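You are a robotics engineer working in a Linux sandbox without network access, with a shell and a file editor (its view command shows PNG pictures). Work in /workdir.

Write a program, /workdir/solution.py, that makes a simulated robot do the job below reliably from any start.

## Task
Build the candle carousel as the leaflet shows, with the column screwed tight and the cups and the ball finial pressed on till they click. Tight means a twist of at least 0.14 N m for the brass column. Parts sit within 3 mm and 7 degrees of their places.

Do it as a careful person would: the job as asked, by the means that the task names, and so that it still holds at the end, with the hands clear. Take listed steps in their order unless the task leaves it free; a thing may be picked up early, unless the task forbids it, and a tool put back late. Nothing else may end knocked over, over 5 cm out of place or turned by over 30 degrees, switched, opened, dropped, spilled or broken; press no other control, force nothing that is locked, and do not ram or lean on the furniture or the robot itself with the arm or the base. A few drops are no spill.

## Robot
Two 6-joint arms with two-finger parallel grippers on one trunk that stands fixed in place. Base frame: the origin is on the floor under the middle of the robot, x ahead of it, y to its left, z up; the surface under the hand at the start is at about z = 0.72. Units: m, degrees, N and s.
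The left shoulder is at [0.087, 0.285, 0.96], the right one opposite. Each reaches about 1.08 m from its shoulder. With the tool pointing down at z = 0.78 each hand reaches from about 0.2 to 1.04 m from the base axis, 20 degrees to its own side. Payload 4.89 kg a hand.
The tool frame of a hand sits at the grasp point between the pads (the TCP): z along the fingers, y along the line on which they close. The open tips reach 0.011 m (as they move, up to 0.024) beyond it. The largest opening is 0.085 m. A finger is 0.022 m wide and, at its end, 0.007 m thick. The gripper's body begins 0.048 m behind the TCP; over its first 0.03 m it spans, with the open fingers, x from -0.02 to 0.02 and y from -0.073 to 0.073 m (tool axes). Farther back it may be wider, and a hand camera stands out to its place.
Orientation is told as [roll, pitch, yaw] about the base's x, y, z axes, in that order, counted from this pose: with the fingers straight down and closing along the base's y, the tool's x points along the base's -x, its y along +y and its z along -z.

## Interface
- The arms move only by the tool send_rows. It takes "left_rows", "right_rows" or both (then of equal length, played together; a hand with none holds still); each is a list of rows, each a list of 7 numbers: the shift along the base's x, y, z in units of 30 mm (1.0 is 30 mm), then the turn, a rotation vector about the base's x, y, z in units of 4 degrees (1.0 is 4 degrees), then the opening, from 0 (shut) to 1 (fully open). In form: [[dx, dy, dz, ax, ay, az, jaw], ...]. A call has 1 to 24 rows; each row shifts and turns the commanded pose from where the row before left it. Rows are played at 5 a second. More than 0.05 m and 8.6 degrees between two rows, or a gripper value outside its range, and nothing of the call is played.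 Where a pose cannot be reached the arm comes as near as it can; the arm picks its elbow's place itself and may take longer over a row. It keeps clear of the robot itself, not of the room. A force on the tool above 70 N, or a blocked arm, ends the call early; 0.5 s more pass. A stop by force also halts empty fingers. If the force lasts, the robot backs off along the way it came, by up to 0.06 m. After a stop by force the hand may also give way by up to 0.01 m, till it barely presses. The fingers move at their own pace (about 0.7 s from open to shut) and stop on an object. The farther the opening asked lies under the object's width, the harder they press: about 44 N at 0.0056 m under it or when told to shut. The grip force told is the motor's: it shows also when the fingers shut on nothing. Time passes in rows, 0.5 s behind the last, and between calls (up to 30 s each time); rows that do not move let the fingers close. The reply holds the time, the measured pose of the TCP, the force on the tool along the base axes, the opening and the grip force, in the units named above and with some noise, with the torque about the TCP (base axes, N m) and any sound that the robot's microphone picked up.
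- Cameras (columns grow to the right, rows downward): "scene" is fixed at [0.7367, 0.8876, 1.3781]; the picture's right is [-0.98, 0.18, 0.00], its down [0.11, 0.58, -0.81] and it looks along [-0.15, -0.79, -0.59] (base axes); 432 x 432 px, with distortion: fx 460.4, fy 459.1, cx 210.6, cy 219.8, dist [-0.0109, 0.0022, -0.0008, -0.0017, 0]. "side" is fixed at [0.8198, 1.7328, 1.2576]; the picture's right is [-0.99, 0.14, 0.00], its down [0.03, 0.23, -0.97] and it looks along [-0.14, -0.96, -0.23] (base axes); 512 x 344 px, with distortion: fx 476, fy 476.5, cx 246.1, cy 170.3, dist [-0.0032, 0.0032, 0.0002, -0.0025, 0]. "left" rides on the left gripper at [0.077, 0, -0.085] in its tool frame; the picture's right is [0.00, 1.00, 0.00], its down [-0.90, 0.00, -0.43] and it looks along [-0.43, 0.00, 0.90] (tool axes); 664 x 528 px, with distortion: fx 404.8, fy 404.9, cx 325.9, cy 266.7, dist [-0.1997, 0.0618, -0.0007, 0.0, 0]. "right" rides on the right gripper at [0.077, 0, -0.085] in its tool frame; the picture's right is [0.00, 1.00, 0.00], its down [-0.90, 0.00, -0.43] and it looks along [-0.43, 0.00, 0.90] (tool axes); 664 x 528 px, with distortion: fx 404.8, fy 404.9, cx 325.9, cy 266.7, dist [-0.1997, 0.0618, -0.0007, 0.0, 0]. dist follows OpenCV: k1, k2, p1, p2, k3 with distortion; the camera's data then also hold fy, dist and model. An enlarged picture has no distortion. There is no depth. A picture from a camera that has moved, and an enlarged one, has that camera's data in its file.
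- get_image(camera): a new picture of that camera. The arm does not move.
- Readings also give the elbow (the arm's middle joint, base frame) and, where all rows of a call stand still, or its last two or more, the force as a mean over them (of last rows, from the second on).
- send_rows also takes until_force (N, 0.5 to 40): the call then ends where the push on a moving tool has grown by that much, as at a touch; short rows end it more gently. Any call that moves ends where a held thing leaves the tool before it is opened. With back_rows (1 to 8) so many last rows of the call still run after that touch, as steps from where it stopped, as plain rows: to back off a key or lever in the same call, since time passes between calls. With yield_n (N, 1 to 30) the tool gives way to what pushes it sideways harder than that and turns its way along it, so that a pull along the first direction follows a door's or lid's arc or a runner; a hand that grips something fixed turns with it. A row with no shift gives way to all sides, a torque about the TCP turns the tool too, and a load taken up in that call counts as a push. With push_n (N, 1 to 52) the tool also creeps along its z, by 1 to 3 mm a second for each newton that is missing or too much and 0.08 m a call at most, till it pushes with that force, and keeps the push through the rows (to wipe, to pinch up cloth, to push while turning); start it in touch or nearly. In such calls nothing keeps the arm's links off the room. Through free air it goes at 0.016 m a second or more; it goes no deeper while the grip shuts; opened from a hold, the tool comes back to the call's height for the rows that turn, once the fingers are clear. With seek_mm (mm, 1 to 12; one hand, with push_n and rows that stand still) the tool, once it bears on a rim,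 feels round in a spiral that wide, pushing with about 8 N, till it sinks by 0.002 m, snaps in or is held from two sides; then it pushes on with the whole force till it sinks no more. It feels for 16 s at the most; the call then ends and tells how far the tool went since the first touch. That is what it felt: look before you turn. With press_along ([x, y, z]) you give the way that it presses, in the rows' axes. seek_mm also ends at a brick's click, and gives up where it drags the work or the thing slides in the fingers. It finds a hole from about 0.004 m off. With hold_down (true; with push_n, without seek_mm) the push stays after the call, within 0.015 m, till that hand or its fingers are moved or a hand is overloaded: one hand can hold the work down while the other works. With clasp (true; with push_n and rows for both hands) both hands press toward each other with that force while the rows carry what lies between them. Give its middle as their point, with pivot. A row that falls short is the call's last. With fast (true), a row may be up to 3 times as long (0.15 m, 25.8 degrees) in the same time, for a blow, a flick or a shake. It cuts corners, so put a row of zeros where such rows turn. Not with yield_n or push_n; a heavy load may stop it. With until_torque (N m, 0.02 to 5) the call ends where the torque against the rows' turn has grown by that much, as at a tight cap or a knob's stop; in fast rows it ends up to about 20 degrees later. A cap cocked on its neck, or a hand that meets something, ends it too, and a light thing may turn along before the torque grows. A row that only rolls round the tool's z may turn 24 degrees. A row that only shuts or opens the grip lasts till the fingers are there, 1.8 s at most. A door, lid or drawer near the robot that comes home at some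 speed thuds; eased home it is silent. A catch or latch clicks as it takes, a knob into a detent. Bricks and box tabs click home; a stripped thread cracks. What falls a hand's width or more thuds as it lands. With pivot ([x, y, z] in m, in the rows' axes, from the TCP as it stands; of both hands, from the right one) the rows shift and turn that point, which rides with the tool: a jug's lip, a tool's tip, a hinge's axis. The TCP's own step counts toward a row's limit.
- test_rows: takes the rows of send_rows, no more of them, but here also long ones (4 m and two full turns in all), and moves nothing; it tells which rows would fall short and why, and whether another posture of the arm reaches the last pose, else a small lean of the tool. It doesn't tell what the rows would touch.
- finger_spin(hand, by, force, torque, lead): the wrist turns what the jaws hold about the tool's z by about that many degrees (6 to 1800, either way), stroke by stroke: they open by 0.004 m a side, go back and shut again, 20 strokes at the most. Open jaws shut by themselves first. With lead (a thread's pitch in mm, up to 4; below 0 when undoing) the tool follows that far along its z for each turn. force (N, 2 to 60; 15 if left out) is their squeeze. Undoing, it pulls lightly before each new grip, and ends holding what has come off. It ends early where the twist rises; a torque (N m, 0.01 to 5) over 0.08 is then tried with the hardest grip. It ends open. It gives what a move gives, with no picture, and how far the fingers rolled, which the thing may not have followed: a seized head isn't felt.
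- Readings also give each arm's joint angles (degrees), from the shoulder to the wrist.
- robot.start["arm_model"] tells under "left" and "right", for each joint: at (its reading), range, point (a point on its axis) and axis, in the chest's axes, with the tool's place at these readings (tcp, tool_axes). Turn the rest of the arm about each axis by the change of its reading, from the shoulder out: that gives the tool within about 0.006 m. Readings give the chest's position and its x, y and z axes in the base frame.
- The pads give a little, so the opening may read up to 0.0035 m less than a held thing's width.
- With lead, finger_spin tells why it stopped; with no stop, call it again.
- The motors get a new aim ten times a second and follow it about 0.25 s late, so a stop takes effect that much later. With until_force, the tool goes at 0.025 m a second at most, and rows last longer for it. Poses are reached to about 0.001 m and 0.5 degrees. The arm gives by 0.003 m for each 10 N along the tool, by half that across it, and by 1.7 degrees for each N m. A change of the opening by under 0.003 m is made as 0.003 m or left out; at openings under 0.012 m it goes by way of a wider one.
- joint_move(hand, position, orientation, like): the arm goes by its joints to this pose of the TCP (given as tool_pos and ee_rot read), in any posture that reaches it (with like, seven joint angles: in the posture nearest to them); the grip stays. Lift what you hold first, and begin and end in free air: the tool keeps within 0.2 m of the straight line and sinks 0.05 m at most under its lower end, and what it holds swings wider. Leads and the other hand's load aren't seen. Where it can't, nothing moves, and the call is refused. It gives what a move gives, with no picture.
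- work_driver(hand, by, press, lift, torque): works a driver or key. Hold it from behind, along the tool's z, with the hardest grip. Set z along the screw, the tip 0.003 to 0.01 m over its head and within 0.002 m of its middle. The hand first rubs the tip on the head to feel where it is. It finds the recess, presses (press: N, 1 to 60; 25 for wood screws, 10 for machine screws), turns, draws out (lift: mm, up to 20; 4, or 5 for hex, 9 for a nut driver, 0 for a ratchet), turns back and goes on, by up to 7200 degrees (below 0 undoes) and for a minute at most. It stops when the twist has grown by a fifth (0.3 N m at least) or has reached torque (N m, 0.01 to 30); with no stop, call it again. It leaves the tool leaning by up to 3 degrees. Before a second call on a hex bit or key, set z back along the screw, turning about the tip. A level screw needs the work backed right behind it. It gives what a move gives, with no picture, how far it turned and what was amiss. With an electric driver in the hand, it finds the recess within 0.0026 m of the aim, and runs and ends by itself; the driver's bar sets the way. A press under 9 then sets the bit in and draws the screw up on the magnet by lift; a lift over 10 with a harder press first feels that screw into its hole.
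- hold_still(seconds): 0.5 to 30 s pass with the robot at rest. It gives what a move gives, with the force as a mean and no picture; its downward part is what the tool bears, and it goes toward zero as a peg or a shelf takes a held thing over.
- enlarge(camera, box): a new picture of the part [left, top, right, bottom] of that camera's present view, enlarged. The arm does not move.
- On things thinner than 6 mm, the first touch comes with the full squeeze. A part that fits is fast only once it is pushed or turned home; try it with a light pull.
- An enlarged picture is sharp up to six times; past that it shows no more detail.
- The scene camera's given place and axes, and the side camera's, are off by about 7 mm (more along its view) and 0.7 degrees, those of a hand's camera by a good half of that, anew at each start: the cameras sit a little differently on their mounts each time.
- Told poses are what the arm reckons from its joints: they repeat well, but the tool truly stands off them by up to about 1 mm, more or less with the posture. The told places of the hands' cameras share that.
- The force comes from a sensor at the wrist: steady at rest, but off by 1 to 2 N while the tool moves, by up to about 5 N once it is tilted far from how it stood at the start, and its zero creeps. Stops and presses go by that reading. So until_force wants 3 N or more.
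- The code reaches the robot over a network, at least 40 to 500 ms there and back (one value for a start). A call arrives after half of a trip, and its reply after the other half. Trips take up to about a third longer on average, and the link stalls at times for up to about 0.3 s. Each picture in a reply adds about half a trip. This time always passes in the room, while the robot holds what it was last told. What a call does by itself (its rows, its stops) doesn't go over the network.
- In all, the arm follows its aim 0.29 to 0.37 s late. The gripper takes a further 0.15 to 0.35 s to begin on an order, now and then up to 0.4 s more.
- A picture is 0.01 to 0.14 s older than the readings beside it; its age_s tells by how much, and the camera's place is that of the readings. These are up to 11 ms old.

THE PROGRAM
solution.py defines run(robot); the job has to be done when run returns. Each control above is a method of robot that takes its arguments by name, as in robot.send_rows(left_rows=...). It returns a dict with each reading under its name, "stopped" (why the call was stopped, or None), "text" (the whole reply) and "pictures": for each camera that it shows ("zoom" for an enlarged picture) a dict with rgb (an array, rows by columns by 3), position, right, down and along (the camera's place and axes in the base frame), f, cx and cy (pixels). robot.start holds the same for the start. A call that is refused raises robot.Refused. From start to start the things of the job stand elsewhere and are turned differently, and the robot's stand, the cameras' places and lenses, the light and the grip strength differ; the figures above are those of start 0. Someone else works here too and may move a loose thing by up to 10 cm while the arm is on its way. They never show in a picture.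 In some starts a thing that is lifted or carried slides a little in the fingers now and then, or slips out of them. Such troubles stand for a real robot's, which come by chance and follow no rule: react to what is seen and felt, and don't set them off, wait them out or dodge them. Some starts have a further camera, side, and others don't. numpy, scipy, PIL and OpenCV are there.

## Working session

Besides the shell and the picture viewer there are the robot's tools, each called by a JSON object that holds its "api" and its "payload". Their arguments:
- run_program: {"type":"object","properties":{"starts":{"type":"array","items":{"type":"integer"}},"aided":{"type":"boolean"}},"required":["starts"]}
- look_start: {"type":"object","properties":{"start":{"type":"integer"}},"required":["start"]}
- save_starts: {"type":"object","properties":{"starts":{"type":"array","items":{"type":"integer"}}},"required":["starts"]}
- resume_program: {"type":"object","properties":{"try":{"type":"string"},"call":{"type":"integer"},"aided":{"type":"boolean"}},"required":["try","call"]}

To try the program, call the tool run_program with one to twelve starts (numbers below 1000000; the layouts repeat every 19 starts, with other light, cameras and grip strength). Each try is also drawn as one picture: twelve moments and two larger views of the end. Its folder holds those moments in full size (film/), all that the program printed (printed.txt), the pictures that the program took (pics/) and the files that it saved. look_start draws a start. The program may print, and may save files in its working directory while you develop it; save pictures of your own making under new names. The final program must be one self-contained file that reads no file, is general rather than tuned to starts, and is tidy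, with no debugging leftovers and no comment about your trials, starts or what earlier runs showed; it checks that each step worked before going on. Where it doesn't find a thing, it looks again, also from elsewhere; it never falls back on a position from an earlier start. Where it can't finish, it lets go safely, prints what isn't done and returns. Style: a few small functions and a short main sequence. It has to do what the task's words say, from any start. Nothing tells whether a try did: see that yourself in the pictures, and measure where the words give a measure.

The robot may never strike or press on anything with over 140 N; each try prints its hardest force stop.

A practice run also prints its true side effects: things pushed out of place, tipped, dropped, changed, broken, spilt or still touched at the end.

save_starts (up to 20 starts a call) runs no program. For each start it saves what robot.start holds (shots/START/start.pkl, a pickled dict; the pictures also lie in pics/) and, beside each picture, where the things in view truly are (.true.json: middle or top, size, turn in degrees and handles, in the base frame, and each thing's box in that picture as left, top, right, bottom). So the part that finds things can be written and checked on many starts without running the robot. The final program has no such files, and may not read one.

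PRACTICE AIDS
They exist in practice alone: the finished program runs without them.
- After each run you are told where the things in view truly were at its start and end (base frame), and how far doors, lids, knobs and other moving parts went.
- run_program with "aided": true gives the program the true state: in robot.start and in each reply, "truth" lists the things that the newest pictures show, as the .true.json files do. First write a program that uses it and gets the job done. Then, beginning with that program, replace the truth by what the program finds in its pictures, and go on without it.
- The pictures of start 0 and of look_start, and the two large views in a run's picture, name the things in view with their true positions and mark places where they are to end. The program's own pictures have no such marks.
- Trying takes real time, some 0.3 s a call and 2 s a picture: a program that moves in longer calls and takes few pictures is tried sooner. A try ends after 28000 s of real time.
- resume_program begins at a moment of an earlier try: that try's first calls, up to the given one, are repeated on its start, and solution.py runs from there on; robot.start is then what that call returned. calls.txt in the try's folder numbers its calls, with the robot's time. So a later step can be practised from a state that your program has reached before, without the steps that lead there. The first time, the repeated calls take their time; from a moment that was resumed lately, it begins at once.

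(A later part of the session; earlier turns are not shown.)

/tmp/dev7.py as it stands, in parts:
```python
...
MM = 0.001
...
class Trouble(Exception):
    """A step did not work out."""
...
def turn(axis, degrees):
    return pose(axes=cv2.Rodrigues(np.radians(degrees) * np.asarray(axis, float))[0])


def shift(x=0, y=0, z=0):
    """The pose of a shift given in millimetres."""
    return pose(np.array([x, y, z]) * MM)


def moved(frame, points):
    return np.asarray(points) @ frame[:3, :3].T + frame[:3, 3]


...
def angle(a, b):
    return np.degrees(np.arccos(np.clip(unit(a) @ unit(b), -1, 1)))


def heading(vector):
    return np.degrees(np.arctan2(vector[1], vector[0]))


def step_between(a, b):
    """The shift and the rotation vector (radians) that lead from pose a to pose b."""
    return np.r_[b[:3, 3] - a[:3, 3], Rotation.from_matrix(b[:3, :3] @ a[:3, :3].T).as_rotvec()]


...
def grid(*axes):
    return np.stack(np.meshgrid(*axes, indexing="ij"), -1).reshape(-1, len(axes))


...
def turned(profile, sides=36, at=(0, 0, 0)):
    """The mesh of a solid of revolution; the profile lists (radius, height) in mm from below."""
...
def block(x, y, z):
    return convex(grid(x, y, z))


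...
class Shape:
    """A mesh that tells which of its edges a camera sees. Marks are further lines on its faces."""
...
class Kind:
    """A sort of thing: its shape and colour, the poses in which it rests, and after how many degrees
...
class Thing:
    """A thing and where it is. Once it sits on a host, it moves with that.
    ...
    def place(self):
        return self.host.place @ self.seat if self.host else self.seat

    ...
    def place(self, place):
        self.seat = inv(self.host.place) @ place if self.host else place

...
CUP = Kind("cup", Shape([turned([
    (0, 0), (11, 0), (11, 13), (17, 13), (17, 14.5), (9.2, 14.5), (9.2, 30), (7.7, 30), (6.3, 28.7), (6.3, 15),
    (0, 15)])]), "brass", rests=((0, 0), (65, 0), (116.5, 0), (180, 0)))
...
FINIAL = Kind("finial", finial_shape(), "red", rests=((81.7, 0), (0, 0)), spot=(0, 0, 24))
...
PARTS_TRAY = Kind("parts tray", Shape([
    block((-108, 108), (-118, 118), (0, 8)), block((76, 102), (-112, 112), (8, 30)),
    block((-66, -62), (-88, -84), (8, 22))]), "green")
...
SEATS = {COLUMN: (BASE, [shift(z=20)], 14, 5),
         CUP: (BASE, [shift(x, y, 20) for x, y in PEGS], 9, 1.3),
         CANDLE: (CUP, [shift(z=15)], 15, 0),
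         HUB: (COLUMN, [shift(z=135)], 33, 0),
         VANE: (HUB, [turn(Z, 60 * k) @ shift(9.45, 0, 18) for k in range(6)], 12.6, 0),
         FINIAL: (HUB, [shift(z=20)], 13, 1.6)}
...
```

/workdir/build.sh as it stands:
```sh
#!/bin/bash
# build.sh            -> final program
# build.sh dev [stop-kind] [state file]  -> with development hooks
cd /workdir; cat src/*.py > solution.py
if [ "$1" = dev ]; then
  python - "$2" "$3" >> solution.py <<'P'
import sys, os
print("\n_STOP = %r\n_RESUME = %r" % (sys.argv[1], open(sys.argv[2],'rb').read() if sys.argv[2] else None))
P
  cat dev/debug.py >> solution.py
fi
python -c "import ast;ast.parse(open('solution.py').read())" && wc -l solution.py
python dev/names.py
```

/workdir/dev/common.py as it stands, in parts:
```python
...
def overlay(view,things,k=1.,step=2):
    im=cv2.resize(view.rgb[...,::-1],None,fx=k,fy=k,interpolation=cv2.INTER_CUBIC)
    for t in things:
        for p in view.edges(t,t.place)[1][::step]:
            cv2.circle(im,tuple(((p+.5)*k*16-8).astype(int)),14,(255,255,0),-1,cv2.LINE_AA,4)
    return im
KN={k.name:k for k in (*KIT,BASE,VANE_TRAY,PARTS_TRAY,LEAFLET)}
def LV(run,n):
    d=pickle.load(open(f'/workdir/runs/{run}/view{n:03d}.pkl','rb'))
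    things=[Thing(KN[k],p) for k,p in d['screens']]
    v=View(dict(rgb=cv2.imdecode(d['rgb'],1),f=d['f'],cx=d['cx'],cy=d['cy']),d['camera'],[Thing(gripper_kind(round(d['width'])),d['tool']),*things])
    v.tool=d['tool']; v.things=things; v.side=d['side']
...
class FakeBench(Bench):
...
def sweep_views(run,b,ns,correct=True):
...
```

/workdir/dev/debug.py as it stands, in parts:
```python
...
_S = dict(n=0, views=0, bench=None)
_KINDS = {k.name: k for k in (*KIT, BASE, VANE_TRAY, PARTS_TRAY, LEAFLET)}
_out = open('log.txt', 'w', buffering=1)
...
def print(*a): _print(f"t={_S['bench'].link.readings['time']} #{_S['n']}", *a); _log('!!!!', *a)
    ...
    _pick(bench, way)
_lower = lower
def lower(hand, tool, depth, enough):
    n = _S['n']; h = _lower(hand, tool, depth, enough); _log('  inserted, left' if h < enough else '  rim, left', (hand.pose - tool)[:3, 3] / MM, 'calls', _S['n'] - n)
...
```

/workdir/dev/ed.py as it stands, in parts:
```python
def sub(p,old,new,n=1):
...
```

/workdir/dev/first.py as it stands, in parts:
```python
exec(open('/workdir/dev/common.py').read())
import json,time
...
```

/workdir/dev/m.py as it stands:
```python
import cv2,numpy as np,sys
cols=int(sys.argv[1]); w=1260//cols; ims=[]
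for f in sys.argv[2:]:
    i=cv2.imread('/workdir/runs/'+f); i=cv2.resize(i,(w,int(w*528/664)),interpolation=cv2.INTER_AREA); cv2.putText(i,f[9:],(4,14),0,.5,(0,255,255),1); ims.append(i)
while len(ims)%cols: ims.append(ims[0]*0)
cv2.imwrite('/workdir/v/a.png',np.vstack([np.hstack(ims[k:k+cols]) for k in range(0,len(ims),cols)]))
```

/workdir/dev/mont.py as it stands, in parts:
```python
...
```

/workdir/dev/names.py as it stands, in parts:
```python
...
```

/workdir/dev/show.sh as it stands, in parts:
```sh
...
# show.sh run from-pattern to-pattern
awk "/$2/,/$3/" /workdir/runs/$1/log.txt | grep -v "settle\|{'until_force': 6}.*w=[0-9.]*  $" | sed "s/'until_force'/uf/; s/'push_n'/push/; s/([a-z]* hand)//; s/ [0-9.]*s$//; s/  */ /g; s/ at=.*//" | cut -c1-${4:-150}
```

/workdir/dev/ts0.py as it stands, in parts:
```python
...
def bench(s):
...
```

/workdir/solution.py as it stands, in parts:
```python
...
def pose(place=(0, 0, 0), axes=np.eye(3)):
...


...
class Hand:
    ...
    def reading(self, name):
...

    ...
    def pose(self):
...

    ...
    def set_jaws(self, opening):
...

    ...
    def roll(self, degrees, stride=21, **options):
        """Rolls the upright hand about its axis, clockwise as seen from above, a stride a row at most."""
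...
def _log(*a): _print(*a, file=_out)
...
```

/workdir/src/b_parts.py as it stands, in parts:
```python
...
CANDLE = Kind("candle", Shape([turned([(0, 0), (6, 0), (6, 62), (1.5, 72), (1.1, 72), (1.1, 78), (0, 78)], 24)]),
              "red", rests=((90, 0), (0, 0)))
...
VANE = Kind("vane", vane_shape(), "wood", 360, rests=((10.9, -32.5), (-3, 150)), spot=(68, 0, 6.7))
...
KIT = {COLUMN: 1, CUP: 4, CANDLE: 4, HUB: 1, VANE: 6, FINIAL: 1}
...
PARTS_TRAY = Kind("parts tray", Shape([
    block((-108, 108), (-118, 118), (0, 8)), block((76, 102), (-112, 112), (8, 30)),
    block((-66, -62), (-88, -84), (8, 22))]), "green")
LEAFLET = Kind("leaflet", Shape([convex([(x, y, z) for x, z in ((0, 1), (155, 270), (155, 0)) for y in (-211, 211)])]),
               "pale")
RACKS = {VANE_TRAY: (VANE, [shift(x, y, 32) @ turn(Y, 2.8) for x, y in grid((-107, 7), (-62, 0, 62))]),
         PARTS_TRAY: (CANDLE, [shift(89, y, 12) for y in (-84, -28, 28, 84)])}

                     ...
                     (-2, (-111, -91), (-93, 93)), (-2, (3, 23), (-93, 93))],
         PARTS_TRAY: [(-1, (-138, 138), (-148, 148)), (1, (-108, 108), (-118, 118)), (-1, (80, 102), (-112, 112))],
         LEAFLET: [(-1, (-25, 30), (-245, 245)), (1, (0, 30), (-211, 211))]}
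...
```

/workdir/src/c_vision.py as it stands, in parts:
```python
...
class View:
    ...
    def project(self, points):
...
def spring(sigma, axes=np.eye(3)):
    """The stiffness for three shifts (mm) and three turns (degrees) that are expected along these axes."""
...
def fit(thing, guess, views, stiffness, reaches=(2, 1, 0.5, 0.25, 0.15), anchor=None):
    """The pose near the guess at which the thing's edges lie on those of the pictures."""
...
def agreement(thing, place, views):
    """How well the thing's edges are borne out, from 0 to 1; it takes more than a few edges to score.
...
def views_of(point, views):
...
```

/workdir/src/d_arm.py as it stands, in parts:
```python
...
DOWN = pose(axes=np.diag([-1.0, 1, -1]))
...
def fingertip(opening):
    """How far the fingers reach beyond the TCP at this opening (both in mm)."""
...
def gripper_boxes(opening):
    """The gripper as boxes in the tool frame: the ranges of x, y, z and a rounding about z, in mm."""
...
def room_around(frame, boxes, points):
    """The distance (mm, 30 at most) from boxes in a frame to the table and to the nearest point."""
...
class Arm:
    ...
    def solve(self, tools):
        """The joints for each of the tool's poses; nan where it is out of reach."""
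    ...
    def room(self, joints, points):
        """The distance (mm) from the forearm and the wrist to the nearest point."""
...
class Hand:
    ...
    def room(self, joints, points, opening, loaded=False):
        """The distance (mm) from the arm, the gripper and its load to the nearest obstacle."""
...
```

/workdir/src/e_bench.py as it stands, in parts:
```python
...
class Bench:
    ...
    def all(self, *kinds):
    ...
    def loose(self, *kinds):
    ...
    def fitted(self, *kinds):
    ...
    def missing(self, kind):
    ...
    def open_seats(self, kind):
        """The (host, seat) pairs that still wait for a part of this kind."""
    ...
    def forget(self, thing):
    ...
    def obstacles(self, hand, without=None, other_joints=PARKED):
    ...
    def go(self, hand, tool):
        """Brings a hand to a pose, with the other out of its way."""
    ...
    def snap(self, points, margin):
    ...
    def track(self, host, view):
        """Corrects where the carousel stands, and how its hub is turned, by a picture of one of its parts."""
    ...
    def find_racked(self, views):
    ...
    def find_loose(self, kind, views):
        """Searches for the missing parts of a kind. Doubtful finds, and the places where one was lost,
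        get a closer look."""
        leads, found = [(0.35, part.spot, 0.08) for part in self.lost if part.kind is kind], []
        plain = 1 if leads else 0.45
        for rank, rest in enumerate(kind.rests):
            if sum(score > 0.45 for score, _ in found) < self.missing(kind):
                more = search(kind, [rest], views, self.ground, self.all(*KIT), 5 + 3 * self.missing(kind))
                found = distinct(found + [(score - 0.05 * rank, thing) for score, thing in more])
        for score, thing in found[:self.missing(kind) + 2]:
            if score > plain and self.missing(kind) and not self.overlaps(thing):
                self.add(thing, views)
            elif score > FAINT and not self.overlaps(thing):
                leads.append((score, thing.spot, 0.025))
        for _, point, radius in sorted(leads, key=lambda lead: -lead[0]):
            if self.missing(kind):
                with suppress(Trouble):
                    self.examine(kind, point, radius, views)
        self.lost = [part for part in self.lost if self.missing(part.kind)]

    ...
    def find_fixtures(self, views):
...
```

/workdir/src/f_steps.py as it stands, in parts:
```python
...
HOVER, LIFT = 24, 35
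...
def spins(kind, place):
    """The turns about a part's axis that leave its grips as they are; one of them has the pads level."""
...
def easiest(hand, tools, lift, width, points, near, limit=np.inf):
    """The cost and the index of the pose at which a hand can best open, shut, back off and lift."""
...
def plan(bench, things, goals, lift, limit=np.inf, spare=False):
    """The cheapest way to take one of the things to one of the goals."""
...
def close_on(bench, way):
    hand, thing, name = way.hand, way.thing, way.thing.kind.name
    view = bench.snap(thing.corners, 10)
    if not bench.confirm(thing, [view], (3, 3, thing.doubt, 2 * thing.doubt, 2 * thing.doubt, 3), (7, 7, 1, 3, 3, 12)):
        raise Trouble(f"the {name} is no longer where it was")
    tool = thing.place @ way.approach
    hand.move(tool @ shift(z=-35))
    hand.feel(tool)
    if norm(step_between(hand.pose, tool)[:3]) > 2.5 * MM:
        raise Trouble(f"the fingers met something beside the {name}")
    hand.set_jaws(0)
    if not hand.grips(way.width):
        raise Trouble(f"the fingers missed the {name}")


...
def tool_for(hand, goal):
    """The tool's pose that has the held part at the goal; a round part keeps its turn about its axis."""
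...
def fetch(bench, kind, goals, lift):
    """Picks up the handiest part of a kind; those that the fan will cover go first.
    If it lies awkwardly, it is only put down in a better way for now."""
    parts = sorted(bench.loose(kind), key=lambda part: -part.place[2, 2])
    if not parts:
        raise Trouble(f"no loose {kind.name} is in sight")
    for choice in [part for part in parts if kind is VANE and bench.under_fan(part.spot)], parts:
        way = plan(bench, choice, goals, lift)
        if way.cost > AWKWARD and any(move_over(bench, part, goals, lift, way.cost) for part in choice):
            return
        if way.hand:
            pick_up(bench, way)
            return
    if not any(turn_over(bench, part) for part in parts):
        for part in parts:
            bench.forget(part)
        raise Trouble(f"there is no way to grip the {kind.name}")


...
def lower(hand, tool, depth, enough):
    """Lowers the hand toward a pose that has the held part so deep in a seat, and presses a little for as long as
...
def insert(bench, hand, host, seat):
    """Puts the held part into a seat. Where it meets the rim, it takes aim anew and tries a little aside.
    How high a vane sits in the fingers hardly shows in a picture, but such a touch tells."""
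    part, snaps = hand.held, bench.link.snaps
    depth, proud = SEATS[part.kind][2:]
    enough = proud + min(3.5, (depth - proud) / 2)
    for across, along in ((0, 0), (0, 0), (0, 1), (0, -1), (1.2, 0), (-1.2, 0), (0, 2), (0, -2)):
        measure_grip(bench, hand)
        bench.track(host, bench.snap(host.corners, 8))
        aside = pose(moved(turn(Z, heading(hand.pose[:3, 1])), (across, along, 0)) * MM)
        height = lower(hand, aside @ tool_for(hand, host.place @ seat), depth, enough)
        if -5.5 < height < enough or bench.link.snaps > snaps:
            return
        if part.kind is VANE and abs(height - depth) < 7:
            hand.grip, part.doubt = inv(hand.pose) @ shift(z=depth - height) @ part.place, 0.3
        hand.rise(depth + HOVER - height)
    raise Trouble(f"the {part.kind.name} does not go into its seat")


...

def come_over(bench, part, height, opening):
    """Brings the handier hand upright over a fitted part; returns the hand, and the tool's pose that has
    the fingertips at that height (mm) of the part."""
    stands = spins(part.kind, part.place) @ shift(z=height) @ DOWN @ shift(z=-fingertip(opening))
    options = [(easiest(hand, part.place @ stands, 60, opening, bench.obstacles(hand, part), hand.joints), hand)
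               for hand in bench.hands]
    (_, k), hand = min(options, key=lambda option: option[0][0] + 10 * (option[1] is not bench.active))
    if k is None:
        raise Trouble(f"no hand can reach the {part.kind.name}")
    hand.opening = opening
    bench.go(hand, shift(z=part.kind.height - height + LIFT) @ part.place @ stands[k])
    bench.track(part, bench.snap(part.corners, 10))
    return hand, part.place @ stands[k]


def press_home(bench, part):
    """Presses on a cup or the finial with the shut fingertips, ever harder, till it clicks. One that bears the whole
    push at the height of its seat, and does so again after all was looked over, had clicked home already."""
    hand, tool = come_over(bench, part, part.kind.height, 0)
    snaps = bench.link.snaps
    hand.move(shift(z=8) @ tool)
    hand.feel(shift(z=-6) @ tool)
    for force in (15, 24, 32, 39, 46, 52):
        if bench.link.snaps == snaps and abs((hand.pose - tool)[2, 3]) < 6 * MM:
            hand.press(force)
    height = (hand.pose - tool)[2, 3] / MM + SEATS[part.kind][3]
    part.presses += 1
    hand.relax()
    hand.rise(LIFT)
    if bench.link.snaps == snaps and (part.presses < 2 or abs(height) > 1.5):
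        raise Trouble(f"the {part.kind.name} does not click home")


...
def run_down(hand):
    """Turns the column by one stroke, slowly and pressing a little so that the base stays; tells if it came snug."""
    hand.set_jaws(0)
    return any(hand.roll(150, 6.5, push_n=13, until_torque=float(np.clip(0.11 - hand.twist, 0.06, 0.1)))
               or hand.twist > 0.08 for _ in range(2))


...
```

```bash
cd /workdir && python dev/m.py 3 041_start113/o135_finial.jpg 041_start111/o030_cup.jpg 041_start111/o031_base.jpg 041_start111/o034_cup.jpg 041_start111/o038_cup.jpg 041_start111/o039_base.jpg; cat > /tmp/f.py <<'E'
import sys; sys.path.insert(0,'/workdir/dev')
from common import *
run='041_start113'
st=sorted(glob.glob(f'runs/{run}/state*.pkl'))[-2]
b=FakeBench(run,st)
goals=[h.place@s for h,s in b.open_seats(FINIAL)]
w=plan(b,b.loose(FINIAL),goals,SEATS[FINIAL][2]+HOVER)
t=w.thing.place@w.approach
print(st,w.cost,'\n',t,'\n',inv(w.approach)[:3,3]*1e3, w.hand.arm.solve(t))
for op in (22,30): 
    B=gripper_boxes(op); print(op,[round(float(moved(t,grid(*x[:6].reshape(3,2))*MM)[:,2].min()*1e3),1) for x in B])
    for o in b.things:
        if o is not w.thing:
            r=room_around(shift(z=1000)@t,B,o.cloud+(0,0,1))
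            if r<20: print('  ',o.kind.name,r)
print(moved(inv(b.all(PARTS_TRAY)[0].place),w.thing.spot)*1e3)
E
OMP_NUM_THREADS=1 python /tmp/f.py
```

```text
runs/041_start113/state0645.pkl 105.83586540111122 
 [[-0.003 -1.    -0.003  0.885]
 [-0.747  0.004 -0.665  0.229]
 [ 0.665 -0.    -0.747  0.757]
 [ 0.     0.     0.     1.   ]] 
 [ 9.427  0.    37.465] [ -7.219  63.256  57.733 114.404  48.737  80.074]
22 [777.7, 783.6, 829.6, 777.6, 856.7, 845.9, 731.9, 731.9, 736.4, 736.4, 757.2, 757.2]
   parts tray 3.9116561806538557
30 [777.7, 783.6, 829.6, 777.6, 856.7, 845.9, 732.3, 732.3, 736.8, 736.8, 757.6, 757.6]
   parts tray 4.338404710270818
[-51.196  85.488  18.971]
```

View /workdir/v/a.png

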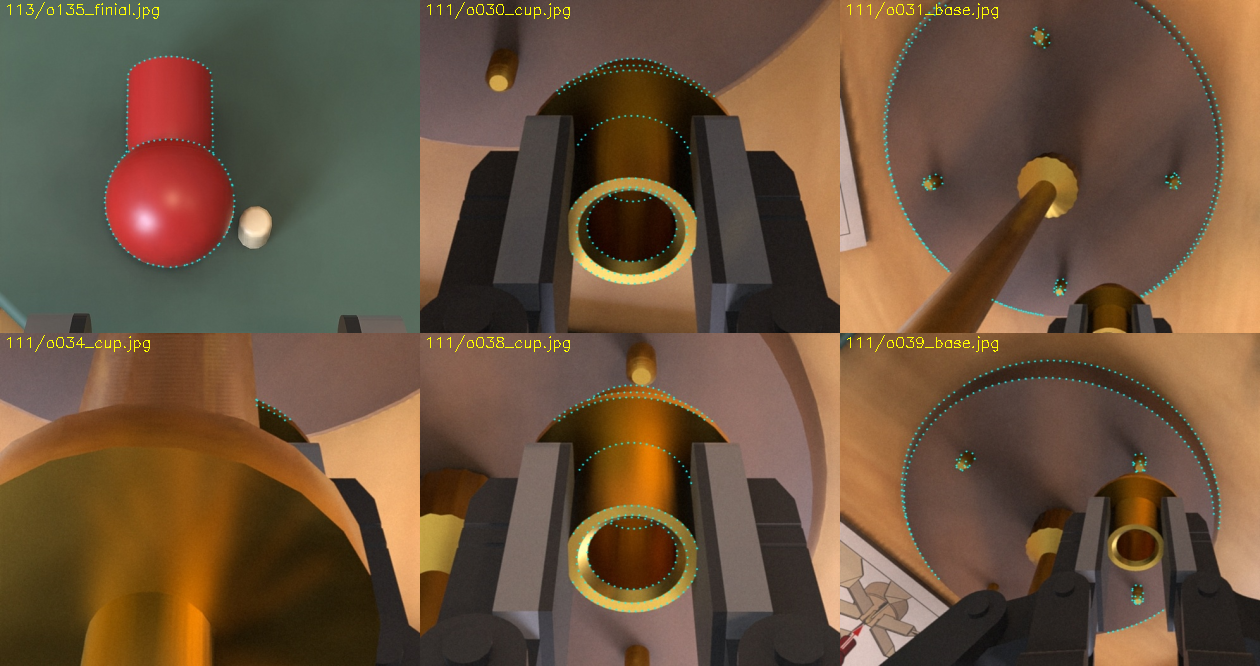

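```bash
cd /workdir && cat > /tmp/g.py <<'E'
import sys; sys.path.insert(0,'/workdir/dev')
from common import *
def ortho(run,ns):
    b=FakeBench(run,sorted(glob.glob(f'runs/{run}/state*.pkl'))[-1]); tray=b.all(PARTS_TRAY)[0]
    vs=[LV(run,n) for n in ns]
    v=min(vs,key=lambda v:norm(v.project(tray.place[:3,3])[0]-v.size*(.5,.42)))
    return overlay(v,[tray],1,3)
ims=[ortho('041_start113',range(136,141)),ortho('041_start113',range(146,151)),ortho('041_start110',range(135,141)), cv2.imread('runs/041_start112/o023_column.jpg')]
ims=[cv2.resize(i,(600,477)) for i in ims]
cv2.imwrite('v/a.png',np.vstack([np.hstack(ims[:2]),np.hstack(ims[2:])]))
v=LV('041_start112',23); print(v.tool)
E
OMP_NUM_THREADS=1 python /tmp/g.py
```

```text
[[ 0.546 -0.838 -0.001  0.681]
 [-0.838 -0.546 -0.001 -0.048]
 [ 0.     0.002 -1.     0.972]
 [ 0.     0.     0.     1.   ]]
```

View /workdir/v/a.png

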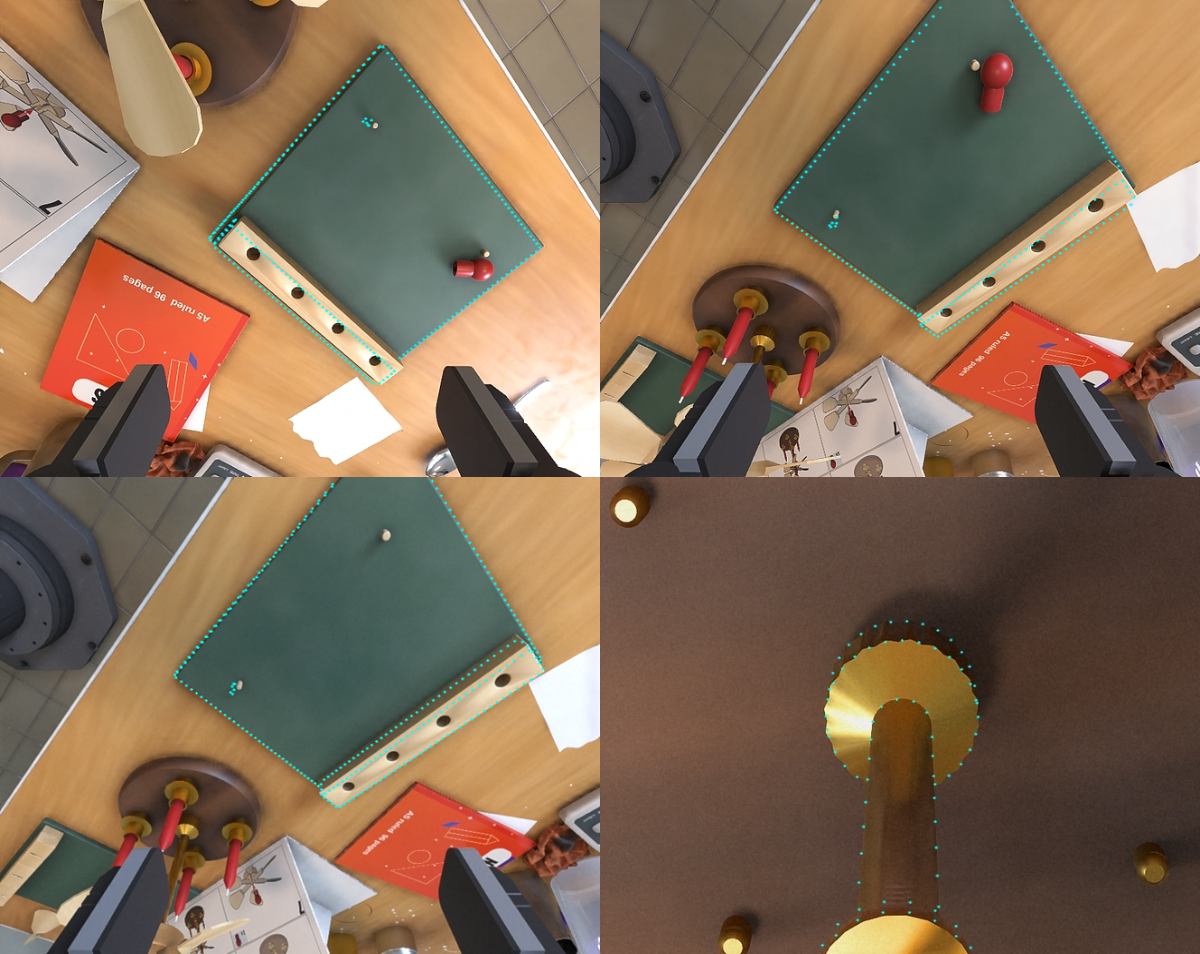

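```bash
cd /workdir && ./build.sh dev cup runs/041_start112/state0054.pkl && cat >> solution.py <<'E'
_k = itertools.count()
def run_down(hand):
    k = next(_k)
    hand.set_jaws(0)
    _log('  closed', hand.reading('tool_pos') * 1e3, hand.reading('force'), hand.reading('ft_torque'), hand.reading('ee_rot'), 'x', hand.pose[:2, 0])
    opts = [{}, dict(yield_n=2), dict(yield_n=1), dict(yield_n=3), dict(yield_n=2), dict(yield_n=2)][k]
    n = [6, 6, 2, 2, 2, 2][k]
    for _ in range(n):
        s = hand.roll(300 / n, 6.5, push_n=13, until_torque=float(np.clip(0.11 - hand.twist, 0.06, 0.1)), **opts)
        _log('      ', hand.reading('ft_torque'), hand.reading('ee_rot'))
        if s or hand.twist > 0.08: return True
    return False
E
```

```text
1879 solution.py
```

{"api": "resume_program", "payload": {"try": "041_start112", "call": 54}}

```text
start 112: the program ran to its end; ended at 274 s after 69 calls; force stops 0; side effects: none; picture: runs/042_start112/film.png
truly, at the start (base frame, m): carousel base middle [0.679, -0.047, 0.737], turned -136.0 degrees; chime candle middle [0.981, 0.134, 0.771], turned -135.0 degrees; chime candle middle [0.942, 0.095, 0.771], turned -135.0 degrees; chime candle middle [0.902, 0.055, 0.771], turned -135.0 degrees; chime candle middle [0.863, 0.016, 0.771], turned -135.0 degrees; fan hub middle [0.844, 0.319, 0.729], turned 118.0 degrees; fan vane middle [0.519, -0.045, 0.731], turned 29.0 degrees; fan vane middle [0.473, -0.169, 0.752], turned -45.0 degrees; fan vane middle [0.429, -0.213, 0.752], turned -45.0 degrees; fan vane middle [0.596, -0.204, 0.752], turned -45.0 degrees; fan vane middle [0.552, -0.248, 0.752], turned -45.0 degrees; fan vane middle [0.368, -0.258, 0.727], turned 99.0 degrees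; brass column middle [0.872, 0.235, 0.812], turned -135.0 degrees; candle cup middle [0.968, 0.212, 0.735], turned 43.0 degrees; candle cup middle [0.893, 0.144, 0.743], turned -135.0 degrees; candle cup middle [0.853, 0.104, 0.743], turned -135.0 degrees
truly, at the end (base frame, m): carousel base middle [0.682, -0.045, 0.737], turned -139.0 degrees; chime candle middle [0.981, 0.134, 0.771], turned -135.0 degrees; chime candle middle [0.942, 0.095, 0.771], turned -135.0 degrees; chime candle middle [0.902, 0.055, 0.771], turned -135.0 degrees; chime candle middle [0.863, 0.016, 0.771], turned -135.0 degrees; fan hub middle [0.844, 0.319, 0.729], turned 118.0 degrees; fan vane middle [0.519, -0.045, 0.731], turned 29.0 degrees; fan vane middle [0.473, -0.169, 0.752], turned -45.0 degrees; fan vane middle [0.429, -0.213, 0.752], turned -45.0 degrees; fan vane middle [0.596, -0.204, 0.752], turned -45.0 degrees; fan vane middle [0.552, -0.248, 0.752], turned -45.0 degrees; fan vane middle [0.368, -0.258, 0.727], turned 99.0 degrees; brass column middle [0.682, -0.045, 0.824], turned -146.0 degrees; candle cup middle [0.968, 0.212, 0.735], turned 43.0 degrees; candle cup middle [0.893, 0.144, 0.743], turned -135.0 degrees; candle cup middle [0.853, 0.104, 0.743], turned -135.0 degrees
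```

```bash
cd /workdir && sed "s/'until_torque': [0-9.]*//; s/'push_n': //; s/'until_force'/uf/; s/ r=\[[^]]*\]//; s/row.*torque grew.*/T/; s/ t=[0-9.]*//; s/w=.*  //" runs/042_start112/log.txt | grep -v "uf: 6" | awk '/^       \[/{printf " %s\n",$0; next} /^    #/{printf "%s",$0; next} {print}' | tr -s ' ' | cut -c1-140
```

```text
== fast column call 54 cpu=0
 v22 column a=0.53 d=[-0.43 0.46 -0. ] at=[680.73 -47.73 745. ] 0.0s
 v23 column a=0.53 d=[ 0.14 -0.1 0. ] at=[680.88 -47.82 745. ] 0.0s
 closed [681.1 -47.8 881.4] [-1.8 -0.9 -0.4] [-0.01 -0.05 0. ] [ -0.1 0. 122.8] x [ 0.54 -0.84]
 #62 {13, } p=[0.6797, -0.0482, 0.8811] F=[-6.6, 1.8, 12.1] Tz=0.04 [-0.06 0.14 0.04] [-0.3 -0.1 73.1]
 #63 {13, } p=[0.6797, -0.0474, 0.8815] F=[-8.5, 2.3, 13.6] Tz=0.04 [ 0.05 -0.07 0.04] [-0.2 -0.3 22.6]
 #64 {13, } p=[0.6803, -0.0462, 0.881] F=[-6.2, 5.6, 11.8] Tz=0.01 [-0.04 -0.01 0.01] [ 0. -0.5 -27.2]
 #65 {13, } p=[0.6822, -0.0454, 0.881] F=[-2.8, 7.3, 12.6] Tz=0.01 [0.03 0. 0.01] [ 0.3 -0.4 -76.9]
 #66 {13, } p=[0.6838, -0.0454, 0.8805] F=[0.4, 7.9, 12.0] Tz=0.01 [-0.14 -0.13 0.01] [ 0.1 0. -126.9]
 #67 {13, } p=[0.6843, -0.046, 0.8801] F=[4.2, 6.5, 13.7] Tz=0.01 [-0.11 0.02 0.01] [ 0. 0.3 -177.1]
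 v24 column a=0.55 d=[ 3.06 1.33 -0. ] at=[683.94 -46.49 745. ] 0.0s
 closed [684.5 -46.6 880.7] [-1.9 -0.5 -0.5] [-0.04 -0.08 0.01] [ -0.3 0.3 123. ] x [ 0.54 -0.84]
 #75 {13, , 'yield_n': 2} p=[0.6829, -0.047, 0.88] F=[-2.7, -1.6, 13.9] Tz=0.03 [ 0.14 -0.06 0.03] [-0.5 0.2 73. ]
 #76 {13, , 'yield_n': 2} p=[0.682, -0.0465, 0.8798] F=[-0.4, 0.0, 13.2] Tz=0.03 [0.07 0.05 0.03] [-0.6 -0.3 23.3]
 #77 {13, , 'yield_n': 2} p=[0.6822, -0.0454, 0.8796] F=[-2.4, 2.0, 13.1] Tz=0.04 [-0.06 -0.14 0.04] [ -0.3 -0.3 -26.7]
 #78 {13, , 'yield_n': 2} p=[0.6828, -0.0447, 0.8794] F=[0.5, 1.9, 13.4] Tz=0.02 [ 0. -0.13 0.02] [ 0. -0.2 -76.7]
 #79 {13, , 'yield_n': 2} p=[0.684, -0.0446, 0.8792] F=[2.3, -0.5, 12.7] Tz=0.03 [-0.06 -0.1 0.03] [ 0.2 -0.2 -126.9]
 #80 {13, , 'yield_n': 2} p=[0.6845, -0.0457, 0.879] F=[1.1, -2.8, 13.1] Tz=0.02 [-0.12 -0.09 0.02] [ 0.1 0.2 -176.7]
 v25 column a=0.54 d=[ 0.26 0.54 -0. ] at=[684.2 -45.95 745. ] 0.0s
 closed [683.6 -46.1 881.1] [-1.6 -0.9 -0.2] [ 0.06 -0.1 -0.01] [ -0.5 -0.3 123.1] x [ 0.55 -0.84]
 #89 {13, , 'yield_n': 1} p=[0.6827, -0.045, 0.8804] F=[-0.2, 0.2, 11.3] Tz=0.02 [ 0.01 -0.02 0.02] [ -0.7 0.7 -26.9]
 #90 {13, , 'yield_n': 1} p=[0.6842, -0.0451, 0.8797] F=[0.2, 0.1, 12.6] Tz=0.02 [-0.01 -0.08 0.02] [ 0.2 1.7 -177.1]
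 v26 column a=0.53 d=[ 0.06 -0.16 -0. ] at=[684.27 -46.11 745. ] 0.0s
 closed [684.4 -46.4 880.3] [-1.8 -0.1 -1. ] [-0.14 -0.03 -0.01] [ 0.1 -0.2 123.1] x [ 0.55 -0.84]
 #98 {13, , 'yield_n': 3} p=[0.6818, -0.0445, 0.8796] F=[-3.2, 4.7, 11.7] Tz=0.03 [-0.11 -0.02 0.03] [ 0.3 -0.6 -26.7]
 #99 {13, , 'yield_n': 3} p=[0.6847, -0.0451, 0.8789] F=[1.7, -0.4, 13.2] Tz=0.03 [-0.14 -0.14 0.03] [ 0.5 0.1 -176.8]
 v27 column a=0.50 d=[-0.05 -0.03 -0. ] at=[684.22 -46.14 745. ] 0.3s
 closed [683.8 -46.1 880.6] [-0.2 0.5 -0.6] [-0.07 -0.04 0.02] [ -0.2 -0.4 123.5] x [ 0.55 -0.83]
 #107 {13, , 'yield_n': 2} p=[0.6822, -0.0446, 0.88] F=[-0.3, 2.8, 12.3] Tz=0.02 [-0.04 -0.05 0.02] [ 0. -0.5 -26.4]
 #108 {13, , 'yield_n': 2} p=[0.6833, -0.044, 0.8796] F=[1.0, -0.7, -1.4] Tz=-0.14 T [-0.01 0.11 -0.14] [ 0.4 -0.4 -104.1]
 v28 column a=0.48 d=[ 0.35 -0.38 -0. ] at=[684.57 -46.53 745. ] 0.3s
 #113 {uf: 5} p=[0.6846, -0.0471, 0.8603] F=[-1.0, -0.4, 0.0] Tz=0.01 row 6 (left hand): touch #115 {20} p=[0.6844, -0.0471, 0.8601] F=[-0.9
```

```bash
cd /workdir && cat > /tmp/h.py <<'E'
import sys; sys.path.insert(0,'/workdir/dev')
from common import *
run='041_start111'
b=FakeBench(run,252)
part=[c for c in b.fitted(CUP) if not c.fast][0]; print(part.spot)
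for hand in b.hands:
    pts=b.obstacles(hand,part)
    for yaw in range(0,360,30):
        t=pose(part.place[:3,3])@turn(Z,yaw)@shift(z=30)@DOWN@shift(z=-fingertip(0))
        j=hand.arm.solve(t)
        print(hand.side,yaw,j.round(), [round(float(hand.room(hand.arm.solve(shift(z=h)@t),pts,14)),1) for h in (0,30,60)] if np.isfinite(j).all() else '') if yaw%60==0 or np.isfinite(j).all() else None
E
OMP_NUM_THREADS=1 python /tmp/h.py; grep "pick cup" runs/041_start111/log.txt | cut -c1-140
cat > /tmp/i.py <<'E'
import sys; sys.path.insert(0,'/workdir/dev')
from common import *
sets=[]
for run,ns in (('041_start113',[*range(136,141),*range(146,151),*range(156,161),*range(166,171)]),('041_start110',range(135,141))):
    b=FakeBench(run,sorted(glob.glob(f'runs/{run}/state*.pkl'))[-1]); tray=b.all(PARTS_TRAY)[0]
    vs=views_of(tray.place[:3,3],[LV(run,n) for n in ns])
    for v in vs: v.screens=[s for s in v.screens if s.kind is not PARTS_TRAY]
    sets.append((tray.place,vs))
def score(p):
    k=Kind('t',Shape([block((-p[0],p[0]),(-p[1],p[1]),(0,8)),block((p[2],p[3]),(-p[4],p[4]),(8,p[5]))]))
    s=0; pl=[]
    for place,vs in sets:
        t=Thing(k,place); q=fit(t,place,vs,spring((10,10,.02,.01,.01,3)),(4,2,1,.6)); s+=agreement(t,q,vs); pl.append(q)
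    return s/2,pl
p=np.array([108,118,76,102,112,30.]); best=score(p)[0]; print(best)
for it in range(2):
  for i in range(6):
    for d in (-6,-4,-2,2,4,-1,1):
        q=p.copy(); q[i]+=d; s=score(q)[0]
        if s>best: best,p=s,q
print(p,best)
for q,(pl,vs) in zip(score(p)[1],sets):
    print(step_between(pl,q)[:2]*1e3)
    for y,r,h in ((-78,2.3,9),(78,3,14)):
        t=Thing(Kind('p',Shape([turned([(0,0),(r,0),(r,h-1),(r-1,h),(0,h)],16)])),q@shift(-60,y,8))
        f=fit(t,t.place,vs,spring((5,5,.1,.1,.1,.1)),(3,2,1,.5)); print((inv(q)@f)[:3,3]*1e3,agreement(t,f,vs))
E
OMP_NUM_THREADS=1 timeout 550 python /tmp/i.py
```

```text
[ 0.876 -0.003  0.756]
  pick cup cost 13 left at [830.87 282.36 742.98] part tilt 0 doubt 0.3 tool tilt 0 hold tilt 0 lean 0 cpu=42
  pick cup cost 12 left at [830.93 226.31 742.97] part tilt 0 doubt 0.3 tool tilt 0 hold tilt 0 lean 0 cpu=49
  pick cup cost 19 left at [830.71 338.36 743.01] part tilt 0 doubt 0.3 tool tilt 10 hold tilt 10 lean 0 cpu=53
  pick cup cost 39 left at [679.57 -12.82 735.  ] part tilt 0 doubt 0.3 tool tilt 20 hold tilt 20 lean 0 cpu=61
0.496491344418898
[108. 117.  70. 101. 111.  30.] 0.6572691779376976
[-0.46   3.243]
[-63.13  -81.813   7.993] 0.6059385068399693
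[-62.815  78.269   8.001] 0.3844452151842151
[0.522 0.144]
[-62.723 -82.089   8.009] 0.630234985614554
[-62.425  77.665   7.993] 0.38335939301395067Traceback (most recent call last):
  File "/tmp/h.py", line 11, in <module>
    print(hand.side,yaw,j.round(), [round(float(hand.room(hand.arm.solve(shift(z=h)@t),pts,14)),1) for h in (0,30,60)] if np.isfinite(j).all() else '') if yaw%60==0 or np.isfinite(j).all() else None
                                                ~~~~~~~~~^^^^^^^^^^^^^^^^^^^^^^^^^^^^^^^^^^^^^
  File "/workdir/src/d_arm.py", line 261, in room
    rooms = [self.arm.room(joints, points), room_around(tool, gripper_boxes(round(opening)), points)]
             ~~~~~~~~~~~~~^^^^^^^^^^^^^^^^
  File "/workdir/src/d_arm.py", line 130, in room
    return cKDTree(spine).query(points, distance_upper_bound=0.1)[0].min(initial=0.1) / MM - 62
           ~~~~~~~^^^^^^^
  File "scipy/spatial/_ckdtree.pyx", line 560, in scipy.spatial._ckdtree.cKDTree.__init__
ValueError: data must be finite, check for nan or inf values
```

```bash
cd /workdir && cat > /tmp/e.py <<'E'
from ed import *
b='src/b_parts.py'; f='src/f_steps.py'; e='src/e_bench.py'
sub(b,'''    block((-108, 108), (-118, 118), (0, 8)), block((76, 102), (-112, 112), (8, 30)),
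    block((-66, -62), (-88, -84), (8, 22))]), "green")''','''    block((-108, 108), (-117, 117), (0, 8)), block((70, 101), (-111, 111), (8, 30)),
    block((-65, -60), (-84, -80), (8, 18)), block((-65, -60), (75, 81), (8, 22))]), "green")''')
sub(b,'''shift(89, y, 12)''','''shift(86, y, 12)''')
sub(b,'''(1, (-108, 108), (-118, 118)), (-1, (80, 102), (-112, 112))],''','''(1, (-108, 108), (-117, 117)), (-1, (74, 102), (-111, 111))],''')
sub(b,'''RACKS = {''','''BUMP = Kind("something that a fingertip met", Shape([block((-11, 11), (-3, 3), (0, 2))]))
RACKS = {''')
sub(f,'''    if norm(step_between(hand.pose, tool)[:3]) > 2.5 * MM:
''','''    if norm(step_between(hand.pose, tool)[:3]) > 2.5 * MM:
        tips = [shift(0, side * (hand.width / 2 + 3.5), fingertip(hand.width)) for side in (-1, 1)]
        bench.things += [Thing(BUMP, hand.pose @ tip) for tip in tips]
''')
sub(f,'''        for part in parts:
            bench.forget(part)
''','''        for thing in parts + bench.all(BUMP):
            bench.forget(thing)
''')
sub(e,'''        self.lost = [part for part in self.lost if self.missing(part.kind)]''','''        self.lost = [thing for thing in self.lost if thing.kind in KIT and self.missing(thing.kind)]''')
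sub(f,'''        aside = pose(moved(turn(Z, heading(hand.pose[:3, 1])), (across, along, 0)) * MM)
        height = lower(hand, aside @ tool_for(hand, host.place @ seat), depth, enough)
''','''        tool = tool_for(hand, host.place @ seat)
        if norm((tool - hand.pose)[:2, 3]) > 8 * MM:
            raise Trouble(f"the seat for the {part.kind.name} is not where the way was planned to")
        aside = pose(moved(turn(Z, heading(hand.pose[:3, 1])), (across, along, 0)) * MM)
        height = lower(hand, aside @ tool, depth, enough)
''')
s=open(f).read(); a=s.index('def come_over('); z=s.index('def press_home(')
open(f,'w').write(s[:a]+'''def come_over(bench, part, height, opening, tilts=(0,)):
    """Brings the handier hand over a fitted part; returns the hand, and the tool's pose that has the fingertips at
    that height (mm) of the part. A hand that must tilt to reach a cup lays its lower fingertip across the rim."""
    options = []
    for hand, tilt in itertools.product(bench.hands, tilts):
        tip = shift(0, 6 * np.sign(tilt) * (part.kind is CUP), -fingertip(opening))
        stands = spins(part.kind, part.place) @ shift(z=height) @ turn(X, tilt) @ DOWN @ tip
        cost, k = easiest(hand, part.place @ stands, 60, opening, bench.obstacles(hand, part), hand.joints)
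        if k is not None:
            options.append((cost + 1.5 * abs(tilt) + 10 * (hand is not bench.active), hand, stands[k]))
    if not options:
        raise Trouble(f"no hand can reach the {part.kind.name}")
    _, hand, stand = min(options, key=lambda option: option[0])
    hand.opening = opening
    bench.go(hand, shift(z=part.kind.height - height + LIFT) @ part.place @ stand)
    bench.track(part, bench.snap(part.corners, 10))
    return hand, part.place @ stand


'''+s[z:])
sub(f,'''come_over(bench, part, part.kind.height, 0)''','''come_over(bench, part, part.kind.height, 0, range(-20, 21, 10))''')
sub(f,'''    """Turns the column by one stroke, slowly and pressing a little so that the base stays; tells if it came snug."""
    hand.set_jaws(0)
    return any(hand.roll(150, 6.5, push_n=13, until_torque=''','''    """Turns the column by one stroke, and tells if it came snug. So that the base stays in its place, the hand
    presses a little and gives way sideways."""
    hand.set_jaws(0)
    return any(hand.roll(150, 6.5, push_n=13, yield_n=2, until_torque=''')
sub('dev/debug.py','PARTS_TRAY, LEAFLET)}','PARTS_TRAY, LEAFLET, BUMP)}')
sub('dev/common.py','PARTS_TRAY,LEAFLET)}','PARTS_TRAY,LEAFLET,BUMP)}')
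sub('dev/debug.py','_lower = lower\n','''_over = come_over
def come_over(*a):
    hand, tool = _over(*a); _log('  over', hand.side, 'tilt %.0f' % angle(tool[:3, 2], -Z), hand.joints); return hand, tool
_lower = lower
''')
E
PYTHONPATH=dev python /tmp/e.py; ./build.sh dev none runs/041_start111/state0252.pkl; awk 'length>120{print FILENAME": "FNR": "length}' src/*.py
cat > /tmp/j.py <<'E'
import sys; sys.path.insert(0,'/workdir/dev')
from common import *
for run in sorted(glob.glob('runs/04[01]_*')):
    run=run[5:]; b=FakeBench(run); old=[c.place[:3,3] for c in b.all(CANDLE)]
    views=sweep_views(run,b,range(3,8)); b.find_fixtures(views); tray=b.all(PARTS_TRAY)[0]
    loc=moved(inv(tray.place),np.array(old))*1e3
    b.things=[t for t in b.things if t.kind not in KIT]
    for v in views: v.screens[1:]=b.things
    b.find_racked(views)
    print(run,loc.mean(0)[:2].round(1),len(b.all(CANDLE)),len(b.all(VANE)),end=' | ',flush=True)
E
OMP_NUM_THREADS=1 timeout 550 python /tmp/j.py
```

```text
1893 solution.py
040_start100 [85.7  0.3] 4 4 | 040_start101 [86.1  0.3] 4 6 | 040_start102 [86.1 -0.2] 4 5 | 040_start103 [85.9 -0.2] 4 4 | 040_start104 [86.6  0.1] 4 4 | 040_start105 [86.7  0.5] 4 4 | 040_start106 [85.   0.6] 4 2 | 040_start107 [85.9  0. ] 4 5 | 040_start108 [86.4  1.1] 4 5 | 040_start109 [86.1  0.2] 4 5 | 041_start110 [86.   0.1] 4 3 | 041_start111 [86.1  0.7] 4 5 | 041_start112 [85.9  0.6] 4 4 | 041_start113 [85.6 -0. ] 4 5 | 041_start114 [86.  -0.3] 4 4 | 041_start115 [86.5  0.3] 4 5 | 041_start116 [86.   0.2] 4 4 | 041_start117 [85.8  0.3] 4 3 | 
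```

{"api": "resume_program", "payload": {"try": "041_start111", "call": 252}}

```text
start 111: the program ran to its end; ended at 1036 s after 276 calls; force stops 0; side effects: none; picture: runs/043_start111/film.png
truly, at the start (base frame, m): carousel base middle [0.815, -0.011, 0.737], turned -97.0 degrees; chime candle middle [0.899, 0.339, 0.771], turned -90.0 degrees; chime candle middle [0.899, 0.283, 0.771], turned -90.0 degrees; chime candle middle [0.899, 0.227, 0.771], turned -90.0 degrees; chime candle middle [0.899, 0.171, 0.771], turned -90.0 degrees; fan hub middle [0.776, 0.409, 0.729], turned 111.0 degrees; fan vane middle [0.754, -0.173, 0.752], turned 0.0 degrees; fan vane middle [0.754, -0.235, 0.752], turned 0.0 degrees; fan vane middle [0.754, -0.297, 0.752], turned 0.0 degrees; fan vane middle [0.866, -0.173, 0.752], turned 0.0 degrees; fan vane middle [0.866, -0.235, 0.752], turned 0.0 degrees; fan vane middle [0.774, -0.395, 0.727], turned 105.0 degrees; brass column middle [0.75, 0.333, 0.812], turned -90.0 degrees; candle cup middle [0.83, 0.339, 0.743], turned -90.0 degrees; candle cup middle [0.83, 0.283, 0.743], turned -90.0 degrees; candle cup middle [0.83, 0.227, 0.743], turned -90.0 degrees
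truly, at the end (base frame, m): carousel base middle [0.819, -0.011, 0.737], turned -127.0 degrees; chime candle middle [0.875, -0.003, 0.794], turned 159.0 degrees; chime candle middle [0.827, -0.067, 0.794], turned -126.0 degrees; chime candle middle [0.811, 0.045, 0.794], turned -97.0 degrees; chime candle middle [0.763, -0.019, 0.794], turned -111.0 degrees; fan hub middle [0.819, -0.011, 0.884], turned 56.0 degrees; fan vane middle [0.877, -0.016, 0.895], turned -4.0 degrees; fan vane middle [0.762, -0.007, 0.895], turned 176.0 degrees; fan vane middle [0.844, -0.063, 0.895], turned -64.0 degrees; fan vane middle [0.787, -0.058, 0.895], turned -124.0 degrees; fan vane middle [0.852, 0.036, 0.895], turned 56.0 degrees; fan vane middle [0.795, 0.041, 0.895], turned 115.0 degrees; brass column middle [0.819, -0.011, 0.824], turned -120.0 degrees; candle cup middle [0.828, -0.067, 0.755], turned -141.0 degrees; candle cup middle [0.763, -0.019, 0.755], turned -171.0 degrees; candle cup middle [0.811, 0.045, 0.755], turned -97.0 degrees
t=1035.5 #528 The carousel is built.
```

```bash
cd /workdir && grep -A7 "  over" runs/043_start111/log.txt | grep -v "pick\|   v" | cut -c1-160; ls runs/041_start113/state* | tail -9 | tr '\n' ' '; ./build.sh dev none runs/041_start113/state0539.pkl
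```

```text
  over left tilt 10 [ 18.2  65.6  36.7 112.   86.9  72.2]
    #256 t=530.5 {'until_force': 6} p=[0.8771, -0.0029, 0.7952] F=[-0.5, -0.4, 2.2] Tz=0.01 w=0.0  row 4 (left hand): touch
    #257 t=532.3 {'push_n': 15} p=[0.8774, -0.0036, 0.7943] F=[0.0, 0.5, 14.0] Tz=-0.01 w=0.0  
    #258 t=534.1 {'push_n': 24} p=[0.8771, -0.0033, 0.7933] F=[-5.5, 2.5, 24.0] Tz=-0.04 w=0.0 {'heard': 'snap'} 
== candle call 263 t=539.8 cpu=2
    #267 t=549.8 {'until_force': 6} p=[0.8994, 0.2268, 0.7924] F=[-0.2, 0.2, 1.4] Tz=-0.03 w=0.02  
--
  over left tilt 10 [  19.8   50.2   42.8  102.5   87.  -104.6]
    #517 t=996.3 {'until_force': 6} p=[0.8166, -0.0088, 0.9553] F=[-0.4, 0.1, 2.4] Tz=-0.03 w=0.0  row 4 (left hand): touch
    #518 t=998.1 {'push_n': 15} p=[0.8167, -0.0087, 0.9537] F=[-0.9, 0.9, 14.5] Tz=-0.04 w=0.0 {'heard': 'snap'} 
== end call 522 t=1002.7 cpu=36
runs/041_start113/state0475.pkl runs/041_start113/state0497.pkl runs/041_start113/state0513.pkl runs/041_start113/state0539.pkl runs/041_start113/state0566.pkl runs/041_start113/state0592.pkl runs/041_start113/state0619.pkl runs/041_start113/state0645.pkl runs/041_start113/state0671.pkl 1893 solution.py
```

```bash
cd /workdir && cat >> solution.py <<'E'
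PARTS_TRAY.shape = Shape([block((-108, 108), (-117, 117), (0, 8)), block((70, 101), (-111, 111), (8, 30)), block((-65, -60), (-84, -80), (8, 18))])
E
```

```text
(no output)
```

{"api": "resume_program", "payload": {"try": "041_start113", "call": 539}}

```text
start 113: the program ran to its end; ended at 1258 s after 77 calls; force stops 0; side effects: none; picture: runs/044_start113/film.png
truly, at the start (base frame, m): carousel base middle [0.663, -0.034, 0.737], turned -133.0 degrees; chime candle middle [0.981, 0.13, 0.771], turned -133.0 degrees; chime candle middle [0.942, 0.089, 0.771], turned -133.0 degrees; chime candle middle [0.904, 0.048, 0.771], turned -133.0 degrees; chime candle middle [0.865, 0.007, 0.771], turned -133.0 degrees; fan hub middle [1.027, 0.238, 0.729], turned -168.0 degrees; fan vane middle [0.353, -0.227, 0.727], turned 131.0 degrees; fan vane middle [0.473, -0.169, 0.752], turned -45.0 degrees; fan vane middle [0.429, -0.213, 0.752], turned -45.0 degrees; fan vane middle [0.596, -0.204, 0.752], turned -45.0 degrees; fan vane middle [0.552, -0.248, 0.752], turned -45.0 degrees; fan vane middle [0.508, -0.292, 0.752], turned -45.0 degrees; brass column middle [0.868, 0.228, 0.812], turned -133.0 degrees; candle cup middle [0.93, 0.177, 0.743], turned -133.0 degrees; candle cup middle [0.912, 0.12, 0.743], turned 91.0 degrees; candle cup middle [0.854, 0.096, 0.743], turned -133.0 degrees
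truly, at the end (base frame, m): carousel base middle [0.666, -0.033, 0.737], turned -136.0 degrees; chime candle middle [0.723, -0.034, 0.794], turned 119.0 degrees; chime candle middle [0.667, 0.024, 0.794], turned -167.0 degrees; chime candle middle [0.609, -0.032, 0.794], turned -105.0 degrees; chime candle middle [0.665, -0.09, 0.794], turned -106.0 degrees; fan hub middle [0.666, -0.033, 0.884], turned -167.0 degrees; fan vane middle [0.627, 0.008, 0.895], turned 133.0 degrees; fan vane middle [0.61, -0.046, 0.895], turned -167.0 degrees; fan vane middle [0.683, 0.022, 0.895], turned 73.0 degrees; fan vane middle [0.705, -0.075, 0.895], turned -47.0 degrees; fan vane middle [0.65, -0.088, 0.895], turned -107.0 degrees; fan vane middle [0.722, -0.02, 0.895], turned 13.0 degrees; brass column middle [0.666, -0.033, 0.824], turned -170.0 degrees; candle cup middle [0.723, -0.034, 0.755], turned 167.0 degrees; candle cup middle [0.609, -0.032, 0.755], turned 91.0 degrees; candle cup middle [0.665, -0.09, 0.755], turned 166.0 degrees
t=1062.8 #543 Trouble: the fingers met something beside the finial.
t=1257.7 #616 The carousel is built.
```

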